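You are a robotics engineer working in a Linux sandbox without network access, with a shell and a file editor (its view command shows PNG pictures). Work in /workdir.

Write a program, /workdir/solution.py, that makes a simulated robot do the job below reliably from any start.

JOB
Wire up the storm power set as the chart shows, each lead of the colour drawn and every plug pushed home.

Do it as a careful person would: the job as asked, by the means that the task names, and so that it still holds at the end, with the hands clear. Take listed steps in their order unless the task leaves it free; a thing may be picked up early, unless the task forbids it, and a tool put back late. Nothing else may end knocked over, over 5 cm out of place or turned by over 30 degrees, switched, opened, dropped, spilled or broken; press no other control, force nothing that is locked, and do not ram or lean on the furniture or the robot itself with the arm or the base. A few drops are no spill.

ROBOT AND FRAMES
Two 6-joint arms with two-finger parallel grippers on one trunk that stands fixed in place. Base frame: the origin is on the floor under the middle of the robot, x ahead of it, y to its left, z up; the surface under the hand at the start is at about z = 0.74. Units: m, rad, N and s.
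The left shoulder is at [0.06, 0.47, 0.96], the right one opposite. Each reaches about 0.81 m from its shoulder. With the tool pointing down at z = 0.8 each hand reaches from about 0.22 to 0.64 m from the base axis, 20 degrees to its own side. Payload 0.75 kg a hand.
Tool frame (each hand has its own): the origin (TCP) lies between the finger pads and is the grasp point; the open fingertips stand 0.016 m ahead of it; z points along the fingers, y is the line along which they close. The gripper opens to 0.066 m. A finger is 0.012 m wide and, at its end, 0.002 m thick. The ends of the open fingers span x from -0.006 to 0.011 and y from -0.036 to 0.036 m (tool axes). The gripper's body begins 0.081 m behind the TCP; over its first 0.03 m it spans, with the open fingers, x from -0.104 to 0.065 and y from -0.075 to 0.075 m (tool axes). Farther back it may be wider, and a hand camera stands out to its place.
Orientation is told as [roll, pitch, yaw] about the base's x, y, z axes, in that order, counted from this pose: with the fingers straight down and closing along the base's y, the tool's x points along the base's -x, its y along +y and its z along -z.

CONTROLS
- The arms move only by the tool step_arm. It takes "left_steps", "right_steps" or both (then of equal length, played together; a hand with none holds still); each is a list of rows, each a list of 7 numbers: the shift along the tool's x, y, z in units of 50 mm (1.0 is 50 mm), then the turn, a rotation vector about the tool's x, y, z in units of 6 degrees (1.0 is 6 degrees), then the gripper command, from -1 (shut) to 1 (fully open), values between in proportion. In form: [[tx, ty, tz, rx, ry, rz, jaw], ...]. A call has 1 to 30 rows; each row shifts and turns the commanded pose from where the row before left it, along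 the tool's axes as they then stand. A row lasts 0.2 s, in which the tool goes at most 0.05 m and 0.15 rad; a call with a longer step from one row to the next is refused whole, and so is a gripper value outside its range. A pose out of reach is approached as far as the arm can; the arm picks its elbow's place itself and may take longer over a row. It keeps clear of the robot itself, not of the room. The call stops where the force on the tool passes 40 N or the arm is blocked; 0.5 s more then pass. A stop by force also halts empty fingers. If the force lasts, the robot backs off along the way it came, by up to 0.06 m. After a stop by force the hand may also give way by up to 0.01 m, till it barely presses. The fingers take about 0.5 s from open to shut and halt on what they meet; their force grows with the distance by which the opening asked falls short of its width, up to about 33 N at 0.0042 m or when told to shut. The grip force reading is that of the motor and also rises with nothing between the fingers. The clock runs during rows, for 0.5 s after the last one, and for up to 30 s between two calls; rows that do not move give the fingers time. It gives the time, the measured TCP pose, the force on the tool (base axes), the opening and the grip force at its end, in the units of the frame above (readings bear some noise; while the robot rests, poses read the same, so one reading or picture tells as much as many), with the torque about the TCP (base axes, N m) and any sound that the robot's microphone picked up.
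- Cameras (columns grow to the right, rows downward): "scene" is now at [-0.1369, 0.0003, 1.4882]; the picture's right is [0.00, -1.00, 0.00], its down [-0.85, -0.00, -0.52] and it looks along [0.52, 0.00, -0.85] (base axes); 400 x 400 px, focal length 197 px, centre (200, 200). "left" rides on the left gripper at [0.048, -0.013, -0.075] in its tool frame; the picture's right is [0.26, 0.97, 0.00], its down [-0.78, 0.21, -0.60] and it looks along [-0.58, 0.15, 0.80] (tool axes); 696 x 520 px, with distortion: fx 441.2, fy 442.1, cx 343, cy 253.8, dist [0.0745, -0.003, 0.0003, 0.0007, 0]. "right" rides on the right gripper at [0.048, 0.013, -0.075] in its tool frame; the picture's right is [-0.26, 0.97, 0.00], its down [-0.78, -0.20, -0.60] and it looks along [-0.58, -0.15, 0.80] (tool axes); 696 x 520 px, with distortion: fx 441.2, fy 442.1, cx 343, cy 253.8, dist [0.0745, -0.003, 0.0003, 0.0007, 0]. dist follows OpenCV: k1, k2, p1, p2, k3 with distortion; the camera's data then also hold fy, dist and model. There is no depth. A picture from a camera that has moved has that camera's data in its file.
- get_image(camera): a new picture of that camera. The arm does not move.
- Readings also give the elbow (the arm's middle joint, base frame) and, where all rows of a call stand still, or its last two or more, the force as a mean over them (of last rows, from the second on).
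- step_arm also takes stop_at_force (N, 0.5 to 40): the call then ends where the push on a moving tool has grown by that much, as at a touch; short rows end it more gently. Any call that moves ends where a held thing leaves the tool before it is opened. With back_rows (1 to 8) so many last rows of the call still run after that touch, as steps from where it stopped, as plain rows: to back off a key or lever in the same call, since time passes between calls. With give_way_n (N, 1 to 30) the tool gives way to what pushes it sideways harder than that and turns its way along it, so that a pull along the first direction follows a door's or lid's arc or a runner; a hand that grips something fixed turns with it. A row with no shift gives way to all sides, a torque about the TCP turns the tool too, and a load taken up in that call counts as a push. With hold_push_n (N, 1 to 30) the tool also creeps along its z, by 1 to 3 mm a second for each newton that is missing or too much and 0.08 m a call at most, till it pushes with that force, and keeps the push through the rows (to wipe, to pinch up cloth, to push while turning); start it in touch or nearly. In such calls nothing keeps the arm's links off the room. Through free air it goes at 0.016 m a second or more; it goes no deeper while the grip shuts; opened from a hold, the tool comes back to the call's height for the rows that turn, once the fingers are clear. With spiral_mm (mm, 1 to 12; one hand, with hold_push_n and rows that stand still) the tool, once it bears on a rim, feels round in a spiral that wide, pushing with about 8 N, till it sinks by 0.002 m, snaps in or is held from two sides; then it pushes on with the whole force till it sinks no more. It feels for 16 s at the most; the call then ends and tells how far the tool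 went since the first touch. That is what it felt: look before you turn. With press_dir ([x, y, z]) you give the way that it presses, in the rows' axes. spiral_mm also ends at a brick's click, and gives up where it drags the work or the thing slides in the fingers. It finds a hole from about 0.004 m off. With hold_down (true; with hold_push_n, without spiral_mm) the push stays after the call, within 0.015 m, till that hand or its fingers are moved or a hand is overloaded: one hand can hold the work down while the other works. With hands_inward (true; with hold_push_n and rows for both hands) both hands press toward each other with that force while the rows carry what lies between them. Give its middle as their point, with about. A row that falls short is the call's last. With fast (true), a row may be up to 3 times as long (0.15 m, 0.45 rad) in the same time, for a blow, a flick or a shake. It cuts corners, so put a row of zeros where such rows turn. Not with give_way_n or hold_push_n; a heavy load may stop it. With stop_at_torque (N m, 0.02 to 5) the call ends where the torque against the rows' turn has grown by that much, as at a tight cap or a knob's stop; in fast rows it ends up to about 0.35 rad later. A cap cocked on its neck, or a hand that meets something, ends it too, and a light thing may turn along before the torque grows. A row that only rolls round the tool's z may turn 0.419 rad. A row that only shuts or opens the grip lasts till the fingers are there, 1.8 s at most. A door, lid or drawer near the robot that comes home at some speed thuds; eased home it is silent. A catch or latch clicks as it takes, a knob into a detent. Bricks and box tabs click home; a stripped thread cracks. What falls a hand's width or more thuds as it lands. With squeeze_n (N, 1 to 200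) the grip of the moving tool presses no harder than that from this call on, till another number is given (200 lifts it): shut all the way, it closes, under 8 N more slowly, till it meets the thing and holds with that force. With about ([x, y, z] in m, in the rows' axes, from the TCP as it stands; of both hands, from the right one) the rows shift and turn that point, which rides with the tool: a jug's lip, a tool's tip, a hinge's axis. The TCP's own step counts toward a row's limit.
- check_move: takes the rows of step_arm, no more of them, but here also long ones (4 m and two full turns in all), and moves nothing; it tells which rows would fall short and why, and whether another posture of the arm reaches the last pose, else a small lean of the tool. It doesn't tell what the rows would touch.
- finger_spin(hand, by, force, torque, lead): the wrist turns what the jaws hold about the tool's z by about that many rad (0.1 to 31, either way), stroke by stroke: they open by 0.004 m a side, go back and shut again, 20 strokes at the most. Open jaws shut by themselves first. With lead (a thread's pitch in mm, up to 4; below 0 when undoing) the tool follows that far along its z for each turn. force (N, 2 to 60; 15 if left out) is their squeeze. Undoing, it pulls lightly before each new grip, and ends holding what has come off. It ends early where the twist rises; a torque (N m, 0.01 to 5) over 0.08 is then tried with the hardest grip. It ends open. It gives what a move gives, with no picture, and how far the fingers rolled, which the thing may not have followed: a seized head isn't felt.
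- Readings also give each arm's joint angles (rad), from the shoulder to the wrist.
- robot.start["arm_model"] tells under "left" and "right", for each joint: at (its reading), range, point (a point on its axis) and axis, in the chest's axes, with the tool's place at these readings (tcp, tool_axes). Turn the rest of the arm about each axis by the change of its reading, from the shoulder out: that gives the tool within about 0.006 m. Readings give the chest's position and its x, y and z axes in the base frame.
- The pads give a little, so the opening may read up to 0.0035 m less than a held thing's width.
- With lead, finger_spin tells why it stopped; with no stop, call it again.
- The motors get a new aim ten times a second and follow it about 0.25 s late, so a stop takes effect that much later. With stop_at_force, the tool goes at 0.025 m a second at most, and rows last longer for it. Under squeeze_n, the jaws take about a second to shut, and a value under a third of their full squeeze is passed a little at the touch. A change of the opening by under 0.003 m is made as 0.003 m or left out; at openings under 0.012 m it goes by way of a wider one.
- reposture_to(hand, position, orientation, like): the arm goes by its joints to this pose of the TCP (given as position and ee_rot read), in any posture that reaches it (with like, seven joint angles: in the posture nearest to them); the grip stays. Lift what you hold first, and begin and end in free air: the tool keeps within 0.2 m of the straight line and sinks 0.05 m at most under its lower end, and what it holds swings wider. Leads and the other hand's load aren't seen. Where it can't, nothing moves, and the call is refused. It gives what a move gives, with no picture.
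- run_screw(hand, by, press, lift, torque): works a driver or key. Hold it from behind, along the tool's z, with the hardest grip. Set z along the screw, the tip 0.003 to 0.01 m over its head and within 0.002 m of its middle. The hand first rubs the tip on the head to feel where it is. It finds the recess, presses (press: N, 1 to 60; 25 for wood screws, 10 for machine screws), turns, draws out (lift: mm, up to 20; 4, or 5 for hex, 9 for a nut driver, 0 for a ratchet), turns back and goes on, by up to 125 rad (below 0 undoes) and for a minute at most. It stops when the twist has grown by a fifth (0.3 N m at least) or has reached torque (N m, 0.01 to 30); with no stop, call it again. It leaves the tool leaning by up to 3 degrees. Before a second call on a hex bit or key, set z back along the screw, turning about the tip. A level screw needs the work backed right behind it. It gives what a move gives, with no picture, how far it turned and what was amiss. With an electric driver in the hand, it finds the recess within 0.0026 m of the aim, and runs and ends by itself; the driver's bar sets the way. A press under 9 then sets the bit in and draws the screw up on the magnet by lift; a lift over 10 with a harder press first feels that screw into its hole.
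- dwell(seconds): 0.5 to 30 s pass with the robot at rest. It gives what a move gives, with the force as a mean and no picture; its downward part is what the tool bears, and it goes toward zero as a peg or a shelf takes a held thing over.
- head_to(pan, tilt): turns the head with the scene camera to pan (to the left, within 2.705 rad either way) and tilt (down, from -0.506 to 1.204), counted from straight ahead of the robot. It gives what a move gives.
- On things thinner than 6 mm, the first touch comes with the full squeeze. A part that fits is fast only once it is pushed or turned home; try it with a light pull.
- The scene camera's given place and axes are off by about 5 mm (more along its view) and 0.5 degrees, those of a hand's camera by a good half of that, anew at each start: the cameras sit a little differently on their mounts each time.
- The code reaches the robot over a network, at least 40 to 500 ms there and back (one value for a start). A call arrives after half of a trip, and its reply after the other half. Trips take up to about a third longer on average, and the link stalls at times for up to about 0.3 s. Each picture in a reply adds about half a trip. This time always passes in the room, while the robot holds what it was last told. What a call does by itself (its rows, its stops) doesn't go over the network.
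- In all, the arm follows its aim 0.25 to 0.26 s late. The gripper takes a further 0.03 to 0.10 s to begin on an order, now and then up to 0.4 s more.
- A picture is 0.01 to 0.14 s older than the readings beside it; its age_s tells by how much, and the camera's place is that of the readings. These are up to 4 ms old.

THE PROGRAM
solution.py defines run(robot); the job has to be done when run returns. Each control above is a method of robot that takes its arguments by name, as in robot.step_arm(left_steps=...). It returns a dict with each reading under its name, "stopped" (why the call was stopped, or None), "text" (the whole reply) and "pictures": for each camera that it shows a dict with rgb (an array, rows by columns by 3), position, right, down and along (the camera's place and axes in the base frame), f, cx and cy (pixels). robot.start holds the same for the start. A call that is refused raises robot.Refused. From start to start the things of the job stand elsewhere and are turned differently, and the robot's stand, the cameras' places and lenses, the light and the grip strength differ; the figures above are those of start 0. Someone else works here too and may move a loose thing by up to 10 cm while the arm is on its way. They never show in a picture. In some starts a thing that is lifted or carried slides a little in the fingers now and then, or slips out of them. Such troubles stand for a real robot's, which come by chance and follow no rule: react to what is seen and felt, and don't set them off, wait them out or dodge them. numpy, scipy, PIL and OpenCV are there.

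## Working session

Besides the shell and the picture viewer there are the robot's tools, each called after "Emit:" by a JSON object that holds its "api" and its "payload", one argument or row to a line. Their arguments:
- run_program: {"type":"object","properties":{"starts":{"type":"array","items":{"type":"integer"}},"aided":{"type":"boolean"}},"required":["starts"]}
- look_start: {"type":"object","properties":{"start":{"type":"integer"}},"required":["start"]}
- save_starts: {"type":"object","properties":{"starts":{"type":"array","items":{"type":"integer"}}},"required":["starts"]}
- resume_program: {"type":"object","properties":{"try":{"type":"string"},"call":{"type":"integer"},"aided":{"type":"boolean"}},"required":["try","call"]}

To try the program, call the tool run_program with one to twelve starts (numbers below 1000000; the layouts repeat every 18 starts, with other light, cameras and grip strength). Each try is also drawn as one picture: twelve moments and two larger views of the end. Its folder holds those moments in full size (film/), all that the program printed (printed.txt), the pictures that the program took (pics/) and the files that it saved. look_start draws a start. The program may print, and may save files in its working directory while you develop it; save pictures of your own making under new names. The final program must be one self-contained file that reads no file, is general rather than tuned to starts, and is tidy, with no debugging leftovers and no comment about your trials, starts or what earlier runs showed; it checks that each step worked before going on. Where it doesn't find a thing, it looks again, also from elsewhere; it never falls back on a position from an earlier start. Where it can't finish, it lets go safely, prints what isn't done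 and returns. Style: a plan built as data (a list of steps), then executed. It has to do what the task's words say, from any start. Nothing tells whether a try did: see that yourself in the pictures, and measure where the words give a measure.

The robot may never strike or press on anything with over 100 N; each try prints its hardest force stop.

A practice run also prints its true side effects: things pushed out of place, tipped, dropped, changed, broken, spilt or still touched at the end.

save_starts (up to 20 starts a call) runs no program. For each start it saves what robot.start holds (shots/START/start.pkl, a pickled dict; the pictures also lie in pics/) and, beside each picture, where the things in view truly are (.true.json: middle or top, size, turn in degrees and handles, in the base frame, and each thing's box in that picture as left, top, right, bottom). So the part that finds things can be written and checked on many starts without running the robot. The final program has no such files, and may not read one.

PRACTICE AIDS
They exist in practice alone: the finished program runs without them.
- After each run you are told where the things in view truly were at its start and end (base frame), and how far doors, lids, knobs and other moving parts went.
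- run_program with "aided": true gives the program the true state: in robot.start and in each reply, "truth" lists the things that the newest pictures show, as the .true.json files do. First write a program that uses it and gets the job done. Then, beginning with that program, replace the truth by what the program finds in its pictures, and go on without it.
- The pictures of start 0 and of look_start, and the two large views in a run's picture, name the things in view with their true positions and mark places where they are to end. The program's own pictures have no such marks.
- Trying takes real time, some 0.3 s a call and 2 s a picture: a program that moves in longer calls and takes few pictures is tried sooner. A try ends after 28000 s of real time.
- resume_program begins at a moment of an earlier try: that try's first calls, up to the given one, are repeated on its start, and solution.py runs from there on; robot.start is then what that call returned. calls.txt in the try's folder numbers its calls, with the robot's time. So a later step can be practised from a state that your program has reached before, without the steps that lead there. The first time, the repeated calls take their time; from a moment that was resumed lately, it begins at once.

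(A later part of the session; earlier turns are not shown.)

```bash
cd /workdir; cat src/c_view.py src/d_plug.py
```

```text
# ---------------------------------------------------------------- pictures

class View:
    """One picture with its lens; T is the camera's pose in the base frame."""

    def __init__(self, picture):
        self.rgb = np.asarray(picture["rgb"], np.float32)
        self.soft = cv2.GaussianBlur(self.rgb, (0, 0), 0.8)
        self.size = np.array(self.rgb.shape[1::-1])
        self.f = np.array([picture["f"], picture.get("fy", picture["f"])])
        self.centre = np.array([picture["cx"], picture["cy"]])
        self.dist = np.array(picture.get("dist", np.zeros(5)), float)
        axes = np.array([picture["right"], picture["down"], picture["along"]], float).T
        self.T = self.read = pose(picture["position"], squared_up(axes))
        self.free, self.likeness = np.ones(self.rgb.shape[:2], np.float32), {}

    def project(self, points):
        c = (np.asarray(points, float) - self.T[:3, 3]) @ self.T[:3, :3]
        xy = c[..., :2] / np.maximum(c[..., 2:], 1e-3)
        x, y = xy[..., 0], xy[..., 1]
        r = np.minimum(x * x + y * y, 4)
        k1, k2, p1, p2, _ = self.dist
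        skew = np.stack([2 * p1 * x * y + p2 * (r + 2 * x * x), p1 * (r + 2 * y * y) + 2 * p2 * x * y], -1)
        return (xy * (1 + k1 * r + k2 * r * r)[..., None] + skew) * self.f + self.centre

    def rays(self, pixels):
        """Directions through the pixels, in base axes."""
        goal = (np.asarray(pixels, float) - self.centre) / self.f
        flat = cv2.undistortPoints(goal.reshape(-1, 1, 2), np.eye(3), self.dist).reshape(goal.shape)
        return np.concatenate([flat, np.ones_like(flat[..., :1])], -1) @ self.T[:3, :3].T

    def hull(self, points):
        """Mask of the convex body with these corners; what lies behind the lens is cut off."""
        depth = (points - self.T[:3, 3]) @ self.T[:3, 2] - 0.012
        i, j = np.nonzero(np.outer(depth > 0, depth <= 0))
        cuts = points[i] + (points[j] - points[i]) * (depth[i] / (depth[i] - depth[j]))[:, None]
        points = np.vstack([points[depth > 0], cuts])
        mask = np.zeros(self.rgb.shape[:2], np.uint8)
        if len(points) > 2:
            local = carry(inverse(self.T), points)
            ring = cv2.convexHull((local[:, :2] / local[:, 2:]).astype(np.float32))[:, 0]
            ring = np.linspace(ring, np.roll(ring, -1, 0), 16, axis=1).reshape(-1, 2)
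            outline = self.project(carry(self.T, np.c_[ring, np.ones(len(ring))]))
            cv2.fillPoly(mask, [outline.round().astype(np.int32)], 1)
        return mask

    def hide(self, points, margin):
        self.free = self.free * (1 - cv2.dilate(self.hull(points), disc(margin)))

    def sees(self, points):
        return sample(self.free, self.project(points)) > 0.9


def disc(radius):
    return cv2.getStructuringElement(cv2.MORPH_ELLIPSE, (2 * radius + 1, 2 * radius + 1))


def sample(image, pixels):
    """The image's values at any array of pixels; zero outside it."""
    flat = pixels.reshape(-1, 2).clip(-9, 9999).astype(np.float32)
    padded = np.vstack([flat, np.zeros((-len(flat) % 256, 2), np.float32)]).reshape(-1, 256, 2)
    values = cv2.remap(image, padded, None, cv2.INTER_LINEAR).reshape((-1,) + image.shape[2:])
    return values[:len(flat)].reshape(pixels.shape[:-1] + image.shape[2:])


def grid(*spans):
    return np.stack(np.meshgrid(*spans, indexing="ij"), -1)


# ---------------------------------------------------------------- sockets

def socket_zones(yz, kind, blur):
    """Shares of hole, coloured disc, white rims and device face at points of a socket's face."""
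    r = norm(yz, axis=-1)
    if kind == "usb":
        hole = np.maximum(abs(yz[..., 0]) - 0.0068, abs(yz[..., 1]) - 0.003)
    else:
        hole = r - (0.0025 if kind == "banana" else 0.00325)
    a, b, c, d = (ndtr(edge / blur) for edge in (hole, hole - 0.0005, r - 0.01056, r - 0.01157))
    return np.stack([1 - a, b - c, a - b + c - d, d], -1)


def spot_socket(view, socket, guess, reach):
    """Best match of the socket's look on the face within reach of the guess, with its score."""
    step, half = 0.0007, 19
    span = np.arange(-int(reach / step) - half, int(reach / step) + half + 1) * step
    yz = grid(span, span)
    pixels = view.project(carry(guess, np.concatenate([0 * yz[..., :1], yz], -1)))
    face = np.sqrt(cv2.GaussianBlur(sample(view.rgb, pixels), (0, 0), 0.7))
    inner = np.arange(-half, half + 1) * step
    paints = np.array([PAINT[name] for name in ("hole", socket.colour, "white", socket.device)])
    look = np.sqrt(socket_zones(grid(inner, inner), socket.kind, 0.0006) @ paints).astype(np.float32)
    score = cv2.matchTemplate(face, look, cv2.TM_CCOEFF_NORMED)
    i, j = np.unravel_index(score.argmax(), score.shape)
    return guess @ pose([0, span[i + half], span[j + half]]), score[i, j]


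def fit_socket(view, socket, guess, spread):
    """Fit the socket's rings to the pixels. Gives its pose, that pose's covariance (shift, pitch
    and yaw in its own axes) and the share of the picture's variance explained; None if unseen."""
    rim = view.project(carry(guess, grid([0], [-0.018, 0.018], [-0.018, 0.018]).reshape(-1, 3)))
    low, high = rim.min(0).astype(int).clip(0), np.minimum(rim.max(0).astype(int), view.size)
    if min(high - low) < 10:
        return None
    window = np.s_[low[1]:high[1], low[0]:high[0]]
    rays = view.rays(grid(np.arange(low[1], high[1]), np.arange(low[0], high[0]))[..., ::-1])

    def placed(x):
        return guess @ pose(x[:3], rot([0, x[3], x[4]]))

    def on_face(x, rays):
        T = placed(x)
        eye, along = carry(inverse(T), view.T[:3, 3]), rays @ T[:3, :3]
        return eye[1:] - along[..., 1:] * (eye[0] / along[..., :1])

    x, steps, spread = np.zeros(6), np.array([2e-5] * 3 + [1e-3] * 2 + [0.02]), np.r_[spread, 0.3]
    for smooth in (2.5, 1.2, 0, 0):
        r = norm(on_face(x, rays), axis=-1)
        used = (r < (0.015 if smooth > 2 else 0.013)) & (view.free[window] > 0.5)
        if used.sum() < 150:
            return None
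        pixel = np.maximum(np.hypot(*np.gradient(r))[used], 1e-5)
        seen = (cv2.GaussianBlur(view.rgb[window], (0, 0), smooth) if smooth else view.rgb[window])[used]
        weight, used_rays = np.ones(len(seen)), rays[used]

        def zones(x):
            return socket_zones(on_face(x, used_rays), socket.kind, pixel * np.hypot(smooth, 0.7 * np.exp(x[5])))

        for _ in range(3):
            B = zones(x)
            to_paints = np.linalg.solve((B.T * weight) @ B + 1e-3 * np.eye(4), B.T * weight)
            paints = to_paints @ seen
            error = seen - B @ paints
            J = np.stack([(zones(x + s) - B) @ paints / s.sum() for s in np.diag(steps)], -1).reshape(len(B), -1)
            J = (J - B @ (to_paints @ J)).reshape(-1, 3, 6)
            weight = 1 / (1 + (norm(error, axis=1) / 25) ** 2)
            Jw = (J * weight[:, None, None]).reshape(-1, 6) / 20 ** 2
            H = Jw.T @ J.reshape(-1, 6) + np.diag(spread ** -2)
            x = x + np.linalg.solve(H, Jw.T @ error.ravel() - x / spread ** 2)
    return placed(x), np.linalg.inv(H)[:5, :5], 1 - np.sum(error ** 2) / np.sum((seen - seen.mean(0)) ** 2)


def find_row(view):
    """Rough pose of the row of devices in the scene picture: the blue controller, with the yellow
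    lamp to its left. None if they don't show."""
    tint = view.rgb / (view.rgb.sum(-1, keepdims=True) + 30)
    tint = tint - np.median(tint, (0, 1))
    blue = ((tint[..., 2] - tint[..., 0]) / 0.2).clip(0, 1)
    yellow = ((tint[..., 1] - tint[..., 2]) / 0.2).clip(0, 1)
    across = np.linspace(-0.115, 0.115, 12)
    parts = [(blue, 1, grid([0.01, 0.03, 0.05], across, [0.035])),
             (blue, 1, grid([0], across, [-0.025, 0.025])),
             (blue, -1, grid([-0.02], across, [-SOCKET_HEIGHT])),
             (blue, -1, grid([0.02], [-0.155, 0.155], [-0.02, 0.02])),
             (yellow, 1, grid([0], SOCKETS["lamp"].y + np.array([-0.025, 0, 0.025]), [-0.02, 0.02]))]
    places = grid(np.arange(0.3, 0.75, 0.005), np.arange(-0.35, 0.35, 0.005), [TABLE_Z + SOCKET_HEIGHT]).reshape(-1, 3)
    score = sum(sign * np.mean([sample(image, view.project(places + p)) for p in points.reshape(-1, 3)], 0)
                for image, sign, points in parts)
    return pose(places[score.argmax()]) if score.max() > 1.2 else None


# ---------------------------------------------------------------- calibration

class Calibration:
    """Where the row stands, and how far each arm's joints and camera are from their readings,
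    fitted to all the sockets seen so far."""

    ROW = [0.03, 0.03, 0.003, 0.06]
    ARM = [0.015] * 3 + [0.05] * 3 + [0.003] * 3 + [0.006] * 3 + [0.004] + [0.002] * 3

    def __init__(self, chains, row):
        self.chains, self.first_row, self.sightings = chains, row, []
        self.spread = np.r_[self.ROW, self.ARM, self.ARM]
        self.x = np.zeros(len(self.spread))
        self.parts = {"left": np.s_[4:20], "right": np.s_[20:36]}

    def row(self, x=None):
        x = self.x if x is None else x
        return self.first_row @ pose(x[:3], turned(yaw=x[3]))

    def socket(self, name, x=None):
        return self.row(x) @ pose([0, SOCKETS[name].y, 0])

    def table(self):
        return self.row()[2, 3] - SOCKET_HEIGHT

    def tool(self, hand, q, x=None):
        """True pose of the tool at the joint readings q."""
        own = (self.x if x is None else x)[self.parts[hand]]
        return shifted(self.chains[hand].forward(q + own[:6]), own[13:16])

    def joints(self, hand, T):
        """Joint readings at which the tool truly has the pose T; None out of reach."""
        own = self.x[self.parts[hand]]
        q = self.chains[hand].solve(shifted(T, -own[13:16]))
        return None if q is None else q - own[:6]

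    def camera(self, hand, q, mount, x=None):
        return self.tool(hand, q, x) @ mount @ nudge((self.x if x is None else x)[self.parts[hand]][6:12])

    def add(self, view, found):
        """Take in the sockets found in a view: name -> (pose, covariance)."""
        seen = [(name, inverse(view.T) @ T, C + np.diag([3e-4, 2e-4, 2e-4, 0.005, 0.005]) ** 2)
                for name, (T, C) in found.items()]
        shared = np.vstack([self.sway(T, view) for T, _ in found.values()])
        noise = block_diag(*[C for _, _, C in seen]) + shared @ shared.T
        self.sightings.append((view.hand, view.q, view.mount, seen, np.linalg.inv(np.linalg.cholesky(noise))))
        for _ in range(3 if len(self.sightings) < 8 else 1):
            self.improve()

    @staticmethod
    def sway(T, view):
        """How the unmodelled play of the arm in one view shows in a socket's measured pose."""
        lever = (T[:3, 3] - view.tool[:3, 3]) @ T[:3, :3]
        J = np.eye(6)
        J[:3, 3:] = np.cross(np.eye(3), lever).T
        return J[[0, 1, 2, 4, 5]] * ([0.0007] * 3 + [0.005] * 3)

    def misfit(self, sighting, x):
        hand, q, mount, seen, whiten = sighting
        camera, errors = self.camera(hand, q, mount, x), []
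        for name, T, _ in seen:
            T = inverse(self.socket(name, x)) @ camera @ shifted(T, T[:3, 3] * x[self.parts[hand]][12])
            errors += [*T[:3, 3], -T[2, 0], T[1, 0]]
        return whiten @ errors

    def improve(self):
        H, g = np.diag(self.spread ** -2), self.x / self.spread ** 2
        for sighting in self.sightings:
            error = self.misfit(sighting, self.x)
            J = np.zeros((len(error), len(self.x)))
            for i in np.r_[0:4, self.parts[sighting[0]]]:
                J[:, i] = (self.misfit(sighting, self.x + 1e-5 * np.eye(len(self.x))[i]) - error) / 1e-5
            weight = 1 / (1 + np.mean(error ** 2) / 9) if len(self.sightings) > 4 else 1
            H, g = H + weight * J.T @ J, g + weight * J.T @ error
        self.x = self.x - np.linalg.solve(H, g)


# ---------------------------------------------------------------- plugs

Plug = namedtuple("Plug", "colour kind T score")


def middle(plug):
    return carry(plug.T, BODY_MIDDLE)


def lying_at(point, yaw):
    return pose(point, turned(yaw=yaw)) @ pose(-BODY_MIDDLE)


def lying_flat(T):
    return lying_at(carry(T, BODY_MIDDLE), heading(T))


def ring(x, radius):
    a = np.linspace(0, 2 * np.pi, 20, endpoint=False)
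    return np.c_[np.full(20, x), radius * np.cos(a), radius * np.sin(a)]


def plug_parts(colour, kind):
    """Corner points of four convex parts: body, strain relief, pin and the start of the lead.
    The shaded rim of a coloured plug doesn't show as its colour, so that looks a little smaller."""
    size, inset = KINDS[kind], {"white": 0.0, "black": 0.00025}.get(colour, 0.0002)
    bevel = 0.0027 - inset
    ball = np.vstack([ring(bevel * np.sin(a), bevel * np.cos(a)) for a in np.linspace(0, np.pi / 2, 4)])
    inner = np.sign(ball + 1e-9) * (np.array([BODY_LENGTH / 2, size.half_width, HALF_HEIGHT]) - bevel - inset)
    body = np.vstack([(ball + inner) * [end, 1, 1] for end in (-1, 1)]) + BODY_MIDDLE
    r, tip = size.pin_half_width - 0.0002, size.pin_length
    if kind == "usb":
        pin = grid([0, tip - 0.0015], [-r, r], [-size.pin_half_height, size.pin_half_height]).reshape(-1, 3)
    else:
        pin = np.vstack([ring(0, r), ring(tip - 0.003, r), ring(tip, 0.0006)])
    return [body, np.vstack([ring(-BODY_LENGTH, 0.0042 - inset), ring(-BODY_LENGTH - 0.01, 0.0028 - inset)]), pin,
            np.vstack([ring(-BODY_LENGTH - 0.009, 0.0022), ring(-BODY_LENGTH - 0.022, 0.003)])]


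PARTS = {(s.colour, s.kind): plug_parts(s.colour, s.kind) for s in SOCKETS.values()}


def likeness(view, colour):
    """Picture of how much each pixel is of this colour: about 0 on the table and 1 on a plug."""
    if colour not in view.likeness:
        r, g, b = cv2.split(view.rgb / view.grey)
        measure = {"red": lambda: (r - g) / 0.7, "green": lambda: (g - np.maximum(r, b)) / 0.35, "gold": lambda: (g - b) / 0.45,
                   "black": lambda: -np.log(0.05 + 0.95 * np.maximum(r, g)) / 0.7, "white": lambda: (np.minimum(r, g) - 1) / 0.3}
        view.likeness[colour] = measure[colour]()
    return view.likeness[colour]


def outline(view, T, parts):
    """Points on the plug's outline (plug axes), their outward normals in the picture and their parts."""
    spacing = max(1.5, 0.0008 * view.f[0] / norm(T[:3, 3] - view.T[:3, 3]))
    rims = []
    for points in parts:
        pixels = view.project(carry(T, points))
        order = cv2.convexHull(pixels.astype(np.float32), returnPoints=False)[:, 0]
        along = np.roll(pixels[order], -1, 0) - pixels[order]
        length = np.maximum(norm(along, axis=1), 1e-9)
        rims.append((points[order], pixels[order], along[:, ::-1] * [1, -1] / length[:, None], length))
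    found = []
    for part, (points, _, normals, length) in enumerate(rims[:3]):
        ends = np.cumsum(length)
        at = np.arange(spacing / 2, ends[-1], spacing)[:300]
        i = np.searchsorted(ends, at)
        points = points[i] + (np.roll(points, -1, 0) - points)[i] * (1 - (ends[i] - at) / length[i])[:, None]
        pixels, keep = view.project(carry(T, points)), np.ones(len(at), bool)
        for _, corners, outward, _ in rims[:part] + rims[part + 1:]:
            keep &= (pixels @ outward.T - np.sum(corners * outward, 1)).max(1) > 1
        found.append((points[keep], normals[i][keep], np.full(keep.sum(), part)))
    return [np.concatenate(column) for column in zip(*found)]


def colour_steps(view, plug, probes, part):
    """How much the plug's own colours fall off outward along each line of probes."""
    metal = likeness(view, "gold" if plug.kind == "banana" else "black")
    across = np.where(part[:, None] == 2, sample(metal, probes), sample(likeness(view, plug.colour), probes))
    drop = across[:, :-6] - across[:, 6:]
    return drop if plug.kind == "banana" else np.where(part[:, None] == 2, abs(drop), drop)


def any_steps(view, plug, probes, part):
    """How much the picture changes along each line of probes: for a white plug in the hand's shadow."""
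    across = np.log(sample(view.soft, probes) + 25)
    return np.tanh(norm(across[:, :-6] - across[:, 6:], axis=-1) / 0.6) * 0.8


def fit_plug(view, plug, spread, windows, steps=colour_steps):
    """Draw the plug's outline onto the edges in the picture. The spread says how far it may shift
    and turn, in its own axes; the score of the result is the share of outline that shows."""
    to_middle, spread = pose(BODY_MIDDLE), np.asarray(spread, float)

    def placed(x):
        return plug.T @ to_middle @ nudge(x) @ inverse(to_middle)

    x = np.zeros(6)
    scale = view.f[0] / norm(middle(plug) - view.T[:3, 3])
    for window in np.maximum(np.array(windows) * 0.001 * scale, 2.0):
        points, normals, part = outline(view, placed(x), PARTS[plug[:2]])
        pixels = view.project(carry(placed(x), points))
        shown = np.minimum(sample(view.free, pixels + 2 * normals), sample(view.free, pixels - 2 * normals)) > 0.9
        if shown.sum() < 0.2 * len(shown) + 10:
            return plug._replace(score=0.0)
        hidden = np.bincount(part[~shown], minlength=3)
        points, normals, part, pixels = points[shown], normals[shown], part[shown], pixels[shown]
        offsets = np.arange(-2 * int(window) - 4, 2 * int(window) + 5) / 2
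        drop, offsets = steps(view, plug, pixels[:, None] + normals[:, None] * offsets[:, None], part), offsets[3:-3]
        rows = np.arange(len(drop))
        best = (drop * np.exp(-0.5 * (offsets / window) ** 2))[:, 1:-1].argmax(1) + 1
        low, top, high = drop[rows, best - 1], drop[rows, best], drop[rows, best + 1]
        error = offsets[best] + (0.25 * (high - low) / np.maximum(2 * top - low - high, 1e-3)).clip(-0.5, 0.5)
        strength = ((top - 0.05) / 0.25).clip(0, 1)
        trust = strength * np.where((part == 2) & (plug.kind != "banana"), 0.3, 1)
        moved = view.project([carry(placed(x + step), points) for step in 1e-5 * np.eye(6)])
        J = np.sum((moved - pixels) * normals, -1).T / 1e-5
        step = np.zeros(6)
        for _ in range(3):
            weight = trust / (1 + ((error - J @ step) / (0.5 * window)) ** 2) / max(1.0, 0.3 * window) ** 2
            step = np.linalg.solve((J.T * weight) @ J + np.diag(spread ** -2), (J.T * weight) @ error - x / spread ** 2)
        x = x + step
    agree = strength * np.exp(-0.5 * ((error - J @ step) / max(0.9, 0.0003 * scale)) ** 2)
    shares = (np.bincount(part, agree, 3) + 0.5 * hidden + 0.5) / (np.bincount(part, minlength=3) + hidden + 1)
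    score = np.max(np.array([[0.5, 0.25, 0.25], [0.4, 0.1, 0.5]] if plug.kind == "banana" else [[0.6, 0.3, 0.1]]) @ shares)
    if steps is colour_steps:
        inside = view.project(carry(placed(x), grid(np.linspace(-0.034, -0.003, 12), [-0.002, 0.002], [0])))
        filled = np.percentile(sample(likeness(view, plug.colour), inside), 70)
        score *= np.clip(filled / (0.25 if plug.colour == "white" else 0.6), 0, 1)
    return plug._replace(T=placed(x), score=score)


def right_way_round(view, plug):
    """Above zero where the lead's colour goes on behind the body rather than before it."""
    ahead = np.arange(0.003, 0.017, 0.002)
    paint, ends = likeness(view, plug.colour).clip(0, 1), []
    for places in (-BODY_LENGTH - ahead, ahead):
        points = carry(plug.T, grid(places, [-0.0012, 0.0012], [0]))
        shown = view.sees(points)
        ends.append(np.mean(np.where(shown, sample(paint, view.project(points)), 0.5)))
    return ends[0] - ends[1]


def blobs(image):
    """How much each place of a millimetre map stands out from all sides as a plug's body does."""
    def moved(layer, by):
        return cv2.warpAffine(layer, np.array([[1, 0, -by[1]], [0, 1, -by[0]]]), layer.shape[::-1])

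    soft, scores = cv2.GaussianBlur(cv2.resize(image, None, fx=0.5, fy=0.5, interpolation=cv2.INTER_AREA), (0, 0), 1.3), []
    for yaw in np.arange(12) * np.pi / 12:
        along, across = turned(yaw=yaw)[:2, :2].T / 2
        inside = (soft + moved(soft, 8 * along) + moved(soft, -8 * along)) / 3
        around = [(moved(soft, a * along + b * across) + moved(soft, c * along + d * across)) / 2
                  for a, b, c, d in ((7, 15, -7, 15), (7, -15, -7, -15), (24, 6, 24, -6), (-24, 6, -24, -6))]
        scores.append(inside - 0.5 * np.max(around, 0) - 0.5 * np.mean(around, 0))
    return np.max(scores, 0)


LYING = np.array([0.006, 0.006, 0.002, 0.12, 0.08, 0.3])
KINDS_OF = {colour: sorted({s.kind for s in SOCKETS.values() if s.colour == colour})
            for colour in ("red", "black", "green", "white")}


def ground(image):
    """The slow changes of a millimetre map."""
    coarse = cv2.medianBlur((image[::4, ::4] * 50 + 128).clip(0, 255).astype(np.uint8), 13)
    return cv2.resize((coarse.astype(np.float32) - 128) / 50, image.shape[::-1])


def top_view(view, colour, places):
    """Likeness to the colour at places on the table, less its slow changes. Only what has that colour
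    at a plug's top and at its bottom counts, and thin gaps, as from a lead lying across, are bridged."""
    shown = sample(view.free * view.table, view.project(places)) > 0.9
    image, low, high = (np.where(shown, sample(likeness(view, colour), view.project(places + [0, 0, z])), 0)
                        .astype(np.float32) for z in (0, -0.004, 0.004))
    body = np.min([cv2.morphologyEx(layer, cv2.MORPH_CLOSE, disc(3)) for layer in (image, low, high)], 0)
    return np.where(shown, body - ground(image), 0).clip(0, 1).astype(np.float32)


def rough_fits(view, colour, point):
    """Poses of a lying plug near the point whose outlines suit the picture: the best few that differ."""
    span, kind, options = np.arange(-0.009, 0.0091, 0.0015), KINDS_OF[colour][0], []
    places = point + grid(span, span, [0]).reshape(-1, 3)
    shifts, gauge = view.project(places) - view.project(point), 0.001 * view.f[0] / norm(point - view.T[:3, 3])
    for yaw in np.arange(40) * np.pi / 20:
        T = lying_at(point, yaw)
        points, normals, part = (column[::2] for column in outline(view, T, PARTS[colour, kind]))
        probes = view.project(carry(T, points)) + shifts[:, None] + np.array([-gauge, gauge])[:, None, None, None] * normals
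        inside, outside = np.where(part == 2, sample(likeness(view, "gold" if kind == "banana" else "black"), probes),
                                   sample(likeness(view, colour), probes))
        drop = np.where((part == 2) & (kind != "banana"), abs(inside - outside), inside - outside)
        weights = np.where(part == 2, 2.5 if kind == "banana" else 0.7, 1)
        scores = np.average(drop.clip(-0.1, 0.4) * sample(view.free, probes).min(0), 1, weights)
        options += [(scores[k], places[k], yaw) for k in np.argsort(-scores)[:30]]
    chosen = []
    for score, place, yaw in sorted(options, key=lambda option: -option[0]):
        if len(chosen) < 3 and score > 0.06 and all(norm(place - p) > 0.009 or abs(wrap(yaw - y)) > 1 for p, y in chosen):
            chosen.append((place, yaw))
    return [Plug(colour, kind, lying_at(place, yaw), 0) for place, yaw in chosen]


def find_plugs(view, colour, places, expected=()):
    """The plugs of a colour that lie within a millimetre grid of places at the height of their axes."""
    best, places = blobs(top_view(view, colour, places)), places[::2, ::2]
    plugs, seeds = [], [np.r_[middle(plug)[:2], places[0, 0, 2]] for plug in expected if view.sees(middle(plug))]
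    while len(seeds) < 8 and best.max() > 0.25:
        i, j = np.unravel_index(best.argmax(), best.shape)
        best[max(i - 5, 0):i + 6, max(j - 5, 0):j + 6] = 0
        seeds.append(places[i, j])

    def is_new(point):
        return all(norm(point - middle(plug)) > 0.012 or plug.score < 0.78 for plug in plugs)

    for seed in filter(is_new, seeds):
        for guess in rough_fits(view, colour, seed):
            if is_new(middle(guess)):
                plugs.append(settle(view, guess))
    return distinct(plugs)


def distinct(plugs):
    """The plausible fits, and of those that overlap the best."""
    plugs = sorted((plug for plug in plugs if plug.score > 0.55), key=lambda plug: -plug.score)
    return [plug for k, plug in enumerate(plugs) if all(norm(middle(plug) - middle(p)) > 0.012 for p in plugs[:k])]


def settle(view, plug):
    """The best fit of any kind of this colour near the plug's pose. If a close search gives a poor fit,
    the plug may lie askew, and the search is widened."""
    fits = []
    for spread, windows in ((0.5, (1.5, 1.2, 1, 0.7, 0.4)), (1, (3, 2, 1.2, 0.7, 0.4))):
        if not fits or 0.3 < max(fit.score for fit in fits) < 0.8:
            fits += [fit_plug(view, plug._replace(kind=kind), spread * LYING, windows) for kind in KINDS_OF[plug.colour]]
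    best = max(fits, key=lambda fit: fit.score)
    return best._replace(score=best.score * (1 + 0.5 * min(right_way_round(view, best), 0)))


AROUND = 0.001 * grid(np.arange(-60, 80), np.arange(-40, 41), [2])[:, :, 0]


def clutter(view, plug):
    """For the places AROUND a lying plug's middle: 1 where a lead or another plug shows, a little where unseen."""
    pixels = view.project(carry(lying_flat(plug.T), AROUND + BODY_MIDDLE))
    parts = [sample(cv2.dilate(view.hull(carry(plug.T, part)), disc(2)), pixels) > 0 for part in PARTS[plug[:2]]]
    shown, own, taken = sample(view.free, pixels) > 0.9, np.any(parts, 0), []
    shadow = 0.35 * cv2.dilate(own.astype(np.uint8), disc(5))
    for colour in KINDS_OF:
        image = np.where(shown, sample(likeness(view, colour), pixels), 0)
        there = image - ground(np.where(own, 0, image)) > 0.55 + shadow * (colour == "black")
        there &= ~(own if colour == plug.colour else parts[2] & ~parts[0])
        taken.append(cv2.morphologyEx(there.astype(np.uint8), cv2.MORPH_OPEN, disc(1)))
    return np.where(shown, np.max(taken, 0), 0.1)


def crowding(taken, plug, along, beside):
    """Square millimetres of clutter within a finger's reach of a place along the plug, and so far beside it."""
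    x, y = AROUND[..., 0] - along, AROUND[..., 1]
    return taken[(-0.0085 < x) & (x < 0.0105) & (abs(y) < KINDS[plug.kind].half_width + beside)].sum()


def bare_share(view, plug):
    """Share of the plug's top that shows its colour, in light or shade."""
    top = carry(plug.T, grid(np.linspace(-0.026, -0.003, 12), [-0.003, 0, 0.003], [HALF_HEIGHT]))
    r, g, b = np.moveaxis(sample(view.soft, view.project(top)) / view.grey + 0.05, -1, 0)
    most, least = np.max([r, g, b], 0), np.min([r, g, b], 0)
    return np.mean({"red": (r > 1.15 * g) & (b > 0.7 * g), "green": g > 1.04 * np.maximum(r, b),
                    "black": (least > 0.6 * most) & (most < 1), "white": (least > 0.7 * most) & (most > 0.4)}[plug.colour])
```

```bash
cd /workdir; cat src/e_hand.py src/f_cell.py
```

```text
# ---------------------------------------------------------------- moving an arm

class Trouble(Exception):
    """A step didn't work as meant."""


class Hand:
    """One arm, moved along paths of joint angles. Sag and friction leave each joint short of its
    aim by an amount that depends on the way it last went; that is added in advance."""

    FULL, LIGHT, TIGHT = 0.066, 0.009, 0.005
    STIFFNESS = np.array([170, 300, 400, 82, 200, 13])
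    SAG = 1e-3 * np.array([0, -22.7, -6.8, -0.8, 0, 1])
    FRICTION = 1e-3 * np.array([2.4, 18.3, 7.5, 1.5, 3.5, 2.5])

    def __init__(self, robot, name):
        self.robot, self.name, self.side = robot, name, 1 if name == "left" else -1
        self.chain = Chain(robot.start, name)
        self.way, self.bias = np.ones(6), np.zeros(6)
        self.opening, self.adrift, self.snapped, self.pops = self.FULL, True, False, 0
        self.grasp = self.held = None
        self.grips = 0
        self.take(robot.start)
        self.aim = self.q.copy()

    def take(self, reply):
        self.reply = reply
        read = pose(reply[self.name + "_position"], turned(*reply[self.name + "_ee_rot"]) @ DOWN)
        self.q = self.chain.refine(read, np.array(reply[self.name + "_joint angles"])[JOINTS], 1, 1e-3)
        self.width = reply[self.name + "_grip_width"]
        heard = str(reply.get("heard"))
        if "snap" in heard or "pop" in heard:
            self.snapped = heard.rfind("snap") > heard.rfind("pop")
        self.pops += heard.count("pop")
        if reply.get("heard") and heard != "snap": say("HEARD", heard)  #D
        self.force = np.array(reply.get(self.name + "_mean force", reply[self.name + "_contact_force"]))

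    def anchor(self, q):
        """Go to q by an absolute command, so that the aim is known exactly again."""
        T = self.chain.forward(q)
        angles = Rotation.from_matrix(T[:3, :3] @ DOWN).as_euler("xyz")
        try:
            self.take(self.robot.reposture_to(hand=self.name, position=T[:3, 3].tolist(),
                                              orientation=angles.tolist(), like=np.insert(q, 2, 0).tolist()))
        except self.robot.Refused:
            return
        self.adrift = bool(self.reply["stopped"]) or np.abs(self.q - q).max() > 0.1
        self.aim, self.bias = self.q.copy() if self.adrift else q.copy(), np.zeros(6)

    def play(self, aims, pace=1.0, rest=1, **options):
        """Send the aims as rows, then rest for some rows. Raises Trouble where the arm is stopped."""
        rows, now, jaw = [], self.chain.forward(self.aim), 2 * self.opening / self.FULL - 1
        for aim in aims:
            arc = [self.chain.forward(q) for q in np.linspace(self.aim, aim, 5)]
            span = 4 * np.max([[norm(d[:3]) / 0.044, norm(d[3:]) / 0.13] for d in map(gap, arc[1:], arc)])
            count = int(max(span, np.abs(aim - self.aim).max() / 0.14) / pace) + 1
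            for q in np.linspace(self.aim, aim, count + 1)[1:]:
                then = self.chain.forward(q)
                step, now = inverse(now) @ then, then
                rows.append([*(step[:3, 3] / 0.05).tolist(), *np.degrees(rotvec(step[:3, :3]) / 6).tolist(), jaw])
            self.aim = np.array(aim)
        rows += [[0, 0, 0, 0, 0, 0, jaw]] * rest
        for first in range(0, len(rows), 30):
            try:
                self.take(self.robot.step_arm(**{self.name + "_steps": rows[first:first + 30]}, **options))
            except self.robot.Refused as refusal:
                self.reply = dict(self.reply, stopped=str(refusal))
            short = any("out of reach" in key for key in self.reply)
            if self.reply["stopped"] or short:
                self.aim, self.adrift = self.aim_for(self.q, 0), True
                raise Trouble(f"the {self.name} arm stopped: {self.reply['stopped'] or 'out of reach'}")

    def aim_for(self, q, way):
        """The aim that leaves the joints at q when they come from that way. The shoulder's load grows with the reach."""
        load = np.ones(6)
        load[1] = norm((self.chain.forward(q)[:3, 3] - self.chain.points[1])[:2]) / 0.45
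        return q + self.bias + load * (self.SAG + way * self.FRICTION)

    def follow(self, path, pace=1.0, learn=0.5):
        """Move through the joint angles of the path, and learn that share of the miss at its end."""
        aims, before = [], self.q
        for before, q in zip([self.q] + path, path):
            way = np.where(abs(q - before) > 0.0008, np.sign(q - before), self.way)
            if np.any(way != self.way):
                aims.append(self.aim_for(before, way))
            self.way = way
            aims.append(self.aim_for(q, way))
        self.play(aims, pace)
        note("follow", hand=self.name, path=path, q=self.q, aim=self.aim, before=before, way=self.way, bias=self.bias.copy(), learn=learn)  #D
        driven = ((self.q - before) * self.way > 0.001) | (abs(path[-1] - before) > 0.003)
        self.bias += learn * np.where(driven, path[-1] - self.q, 0).clip(-0.02, 0.02)

    def press(self, q, force, lever):
        """Aim past q by what makes the soft joints exert the force at that lever from the TCP."""
        torques = self.chain.forward(q, True)[1].T @ np.r_[force, cross(lever, force)]
        self.play([self.aim_for(q, self.way) + torques / self.STIFFNESS], pace=0.2, rest=2)

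    def ease(self, q):
        """Aim so that the arm, standing near q, neither pushes nor pulls."""
        self.play([self.aim_for(q, 0)], pace=0.3)

    def grip(self, opening, **options):
        self.opening = min(opening, self.FULL)
        self.grips += 1
        self.play([], rest=3, **options)

    def holds_plug(self):
        return self.opening <= self.LIGHT and self.width > 0.0102


# ---------------------------------------------------------------- the work place

def skin(box):
    """Points over the surface of a box."""
    spans = [np.linspace(a, b, int((b - a) / 0.014) + 2) for a, b in np.reshape(box, (3, 2))]
    points = grid(*spans).reshape(-1, 3)
    return points[np.any((points == box[0::2]) | (points == box[1::2]), axis=1)]


HAND_SKIN = np.vstack([skin(np.array(box)) for box in HAND_BOXES])
FINGER_SKIN = np.linspace(FINGER[:4], FINGER[4:], 7).reshape(-1, 3)
PLUG_SKIN = skin(np.array([-0.038, 0.016, -0.007, 0.007, -0.007, 0.007]))


def plug_box(name):
    """Box round the plug in a socket, as in DEVICES."""
    return [-0.04, 0, SOCKETS[name].y - 0.008, SOCKETS[name].y + 0.008, HALF_HEIGHT]


def fingers(points, width):
    return [(points + [0, width / 2, 0]) * [1, side, 1] for side in (-1, 1)]


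class Cell:
    """The two arms before the row of devices: looking, keeping clear and getting about."""

    def __init__(self, robot):
        self.robot = robot
        self.hands = {name: Hand(robot, name) for name in ("left", "right")}
        self.cal, self.greys, self.plugged = None, {}, set()

    def tool(self, hand):
        return self.cal.tool(hand.name, hand.q)

    def in_row(self, point):
        return carry(inverse(self.cal.row()), point)

    def joints(self, hand, T):
        """Joint readings for the tool pose T, if it lies well within the arm's range and off the robot's stand."""
        q = self.cal.joints(hand.name, T)
        if q is None or hand.chain.margin(q) < 0.08 or q[4] < 0.12 or not 0.3 < q[2] < 2.5:
            return None
        read = hand.chain.forward(q)
        height = read[2, 3] - TABLE_Z
        stand = 0.244 + 0.081 * read[0, 2] + 0.017 * abs(read[0, 1]) - 0.14 * height - max(height - 0.08, 0)
        return q if read[0, 3] > stand else None

    def clearance(self, T, width, but=None, held=None):
        """Least distance of the gripper from the devices and the plugs in them (but for one), and of
        its body from the table. The fingers and a held plug, whose place is better known, are allowed more."""
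        boxes = np.vstack([DEVICES] + [plug_box(name) for name in self.plugged - {but}])
        load = [] if held is None else [carry(held.T, PLUG_SKIN)]
        points = carry(inverse(self.cal.row()) @ T, np.vstack([HAND_SKIN] + fingers(FINGER_SKIN, width) + load))
        x, y, z = points.T[:, :, None]
        out = [np.maximum(boxes[:, 0] - x, x - boxes[:, 1]), np.maximum(boxes[:, 2] - y, y - boxes[:, 3]), z - boxes[:, 4]]
        apart = (norm(np.maximum(out, 0), axis=0) + np.minimum(np.max(out, 0), 0)).min(1)
        body = len(HAND_SKIN)
        return min(apart[:body].min(), apart[body:].min() + 0.005, z[:body].min() + SOCKET_HEIGHT)

    def line(self, hand, goal, q=None):
        """Joint path along which the tool goes straight to the goal."""
        q = hand.q if q is None else q
        start, path = self.cal.tool(hand.name, q), []
        way = gap(goal, start)
        for part in np.linspace(0, 1, int(max(norm(way[:3]) / 0.025, norm(way[3:]) / 0.1)) + 2)[1:]:
            q = self.joints(hand, blend(start, goal, part))
            path += [] if q is None else [q]
        if q is None:
            raise Trouble(f"out of the {hand.name} arm's reach")
        return path

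    def travel(self, hand, goal):
        """Take the tool to a pose in free air, by a way that keeps clear of the devices and over the leads."""
        end = self.joints(hand, goal)
        if end is None:
            raise Trouble(f"out of the {hand.name} arm's reach")
        start, width = self.tool(hand), max(hand.width, hand.opening)
        room = min(0.032, *(self.clearance(T, width, held=hand.held) for T in (start, goal))) - 0.002
        floor = min(start[2, 3], goal[2, 3], self.cal.table() + 0.09) - 0.006
        back, best = -self.cal.row()[:3, 0], None
        for away, up in ((0, 0), (0.03, 0.02), (0.06, 0.03), (0, 0.07), (0.1, 0.05), (0.06, 0.12), (0.14, 0.12)):
            for ends in ([start], [goal], [start, goal]) if up else ([],):
                stops = [self.joints(hand, shifted(T, away * back + [0, 0, up])) for T in ends]
                path = [q for q in stops if q is not None] + [end]
                poses = [self.cal.tool(hand.name, q) for a, b in zip([hand.q] + path, path)
                         for q in np.linspace(a, b, int(np.abs(b - a).max() / 0.12) + 4)]
                spare = min(min(self.clearance(T, width, held=hand.held) - room, T[2, 3] - floor) for T in poses)
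                if spare >= 0:
                    return hand.follow(path)
                if best is None or spare > best[0]:
                    best = spare, path
        if best[0] + max(room, 0.004) < 0:
            raise Trouble(f"no clear way for the {hand.name} arm")
        hand.follow(best[1])

    @staticmethod
    def rest_pose(hand):
        return tool_pose([0.27, 0.53 * hand.side, 0.99], yaw=0.2 * hand.side)

    def park(self, hand):
        if norm(self.tool(hand)[:3, 3] - self.rest_pose(hand)[:3, 3]) > 0.04:
            self.travel(hand, self.rest_pose(hand))
        if hand.adrift:
            hand.anchor(hand.chain.solve(self.rest_pose(hand)))

    def shift(self, hand, goal, learn=0.5):
        """Take the tool straight to a pose nearby, gently."""
        hand.follow(self.line(hand, goal), 0.6, learn)

    def use(self, name):
        """The named hand, with the other one out of its way."""
        self.park(self.hands["right" if name == "left" else "left"])
        return self.hands[name]

    def look(self, hand):
        """A picture from the hand's camera, placed by the calibration, with the fingers masked."""
        view = View(self.robot.get_image(camera=hand.name)["pictures"][hand.name])
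        view.hand, view.q, view.width = hand.name, hand.q, hand.width
        view.mount = inverse(hand.chain.forward(hand.q)) @ view.read
        self.place(view)
        for finger in fingers(FINGER, hand.width):
            view.hide(carry(view.tool, finger), 3)
        self.mark_table(view)
        note("look", view=view, x=self.cal.x.copy(), row=self.cal.first_row)  #D
        return view

    def place(self, view):
        view.tool = self.cal.tool(view.hand, view.q)
        view.T = self.cal.camera(view.hand, view.q, view.mount)

    def table_grid(self, centre=None, reach=0.0, step=0.001):
        """Places before the devices at a lying plug's height: all of them, or those round a centre."""
        (x0, x1), (y0, y1) = TABLE_SPAN
        if centre is not None:
            x, y, _ = self.in_row(centre)
            x0, x1, y0, y1 = x - reach, x + reach, y - reach, y + reach
        places = grid(np.arange(x0, x1, step), np.arange(y0, y1, step), [HALF_HEIGHT - SOCKET_HEIGHT])
        return carry(self.cal.row(), places[:, :, 0])

    def mark_table(self, view):
        """Note which pixels the devices leave free, and the table's colour among them."""
        view.table = np.ones_like(view.free)
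        for x0, x1, y0, y1, top in DEVICES:
            corners = grid([x0, x1], [y0, y1], [-SOCKET_HEIGHT, top]).reshape(-1, 3)
            view.table *= 1 - view.hull(carry(self.cal.row(), corners))
        for name in self.plugged:
            view.table *= 1 - view.hull(carry(self.cal.socket(name), PLUG_SKIN))
        pixels = view.project(self.table_grid(step=0.004)[25:-15])
        values = sample(view.rgb, pixels)[sample(view.free * view.table, pixels) > 0.99]
        if len(values) > 200:
            self.greys[view.hand] = np.percentile(values, 55, axis=0).clip(20).astype(np.float32)
        view.grey = self.greys.get(view.hand, np.full(3, 140, np.float32))

    def sight_sockets(self, view, names, reach):
        """Measure those of the named sockets that the view shows, and calibrate on them."""
        found = {}
        for name in names:
            guess = self.cal.socket(name)
            if norm(guess[:3, 3] - view.T[:3, 3]) > 0.36 or not view.sees(guess[:3, 3]):
                continue
            guess, score = spot_socket(view, SOCKETS[name], guess, reach)
            if score > 0.7 and view.sees(carry(guess, grid([0], [-0.01, 0.01], [-0.01, 0.01]))).all():
                fit = fit_socket(view, SOCKETS[name], guess, [0.02] * 3 + [0.1] * 2)
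                if fit and fit[2] > 0.9:
                    found[name] = fit[:2]
        if found:
            self.cal.add(view, found)
            self.place(view)
        note("sockets", found=found, x=self.cal.x.copy())  #D
        return found

    def facing(self, hand, point, distance, dip, yaw=0.0, roll=0.0):
        """Tool pose from which the camera sees the point between the fingers, looking down by dip."""
        ray = np.array([-0.64, 0, 0.77])
        R = tool_pose([0, 0, 0], np.pi / 2 - dip - np.arcsin(0.64), yaw + heading(self.cal.row()), roll)[:3, :3]
        return pose(point - R @ (distance * ray + [0.048, 0, -0.075]), R)

    def find_devices(self):
        """Park both arms and find the row in the scene picture."""
        for hand in self.hands.values():
            rest = hand.chain.solve(self.rest_pose(hand))
            hand.anchor(rest)
            if hand.adrift:
                hand.follow([rest])
        for pan, tilt in ((0, 0.95), (0, 0.75), (0.3, 0.9), (-0.3, 0.9)):
            self.robot.head_to(pan=pan, tilt=tilt)
            row = find_row(View(self.robot.get_image(camera="scene")["pictures"]["scene"]))
            if row is not None:
                self.cal = Calibration({name: hand.chain for name, hand in self.hands.items()}, row)
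                return
        raise Trouble("the charge controller is not in sight")

    def viewpoint(self, hand, y, distance, dip, yaw=0.0, roll=0.0, room=0.025):
        """A reachable pose like the one wished for, to look at the place y on the socket line."""
        point = carry(self.cal.row(), [0, y, 0])
        ahead = point - hand.chain.points[1]
        wish, easy = np.array([distance, dip, yaw, roll]), [distance + 0.04, 0.5, np.arctan2(ahead[1], ahead[0]), 0]
        for part in (0, 0.35, 0.7, 1):
            goal = self.facing(hand, point, *(wish + part * (easy - wish)))
            if self.joints(hand, goal) is not None and self.clearance(goal, hand.FULL) > room:
                return goal
        return None

    def calibrate(self, name):
        """Look at the sockets from several sides, beginning with those that have no twin."""
        hand, known = self.use(name), False
        for y, distance, dip, yaw, roll in ((0.02, 0.26, 0.6, -0.3, 0), (0.215, 0.22, 0.55, 0.3, 0),
                                            (0.385, 0.19, 0.7, 0, 0.25), (0.06, 0.2, 0.65, -0.8, 0),
                                            (0.02, 0.19, 0.5, -0.1, -0.3)):
            side = hand.side
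            goal = self.viewpoint(hand, y * side, distance, dip, yaw * side, roll * side, 0.025 if known else 0.06)
            if goal is not None:
                self.travel(hand, goal)
                view = self.look(hand)
                known = known or bool(self.sight_sockets(view, ["lamp", "LAMP", "FAN", "fan"], 0.06))
                if known:
                    self.sight_sockets(view, SOCKETS, 0.025)
        if not known:
            raise Trouble(f"the {name} camera doesn't find the sockets")
```

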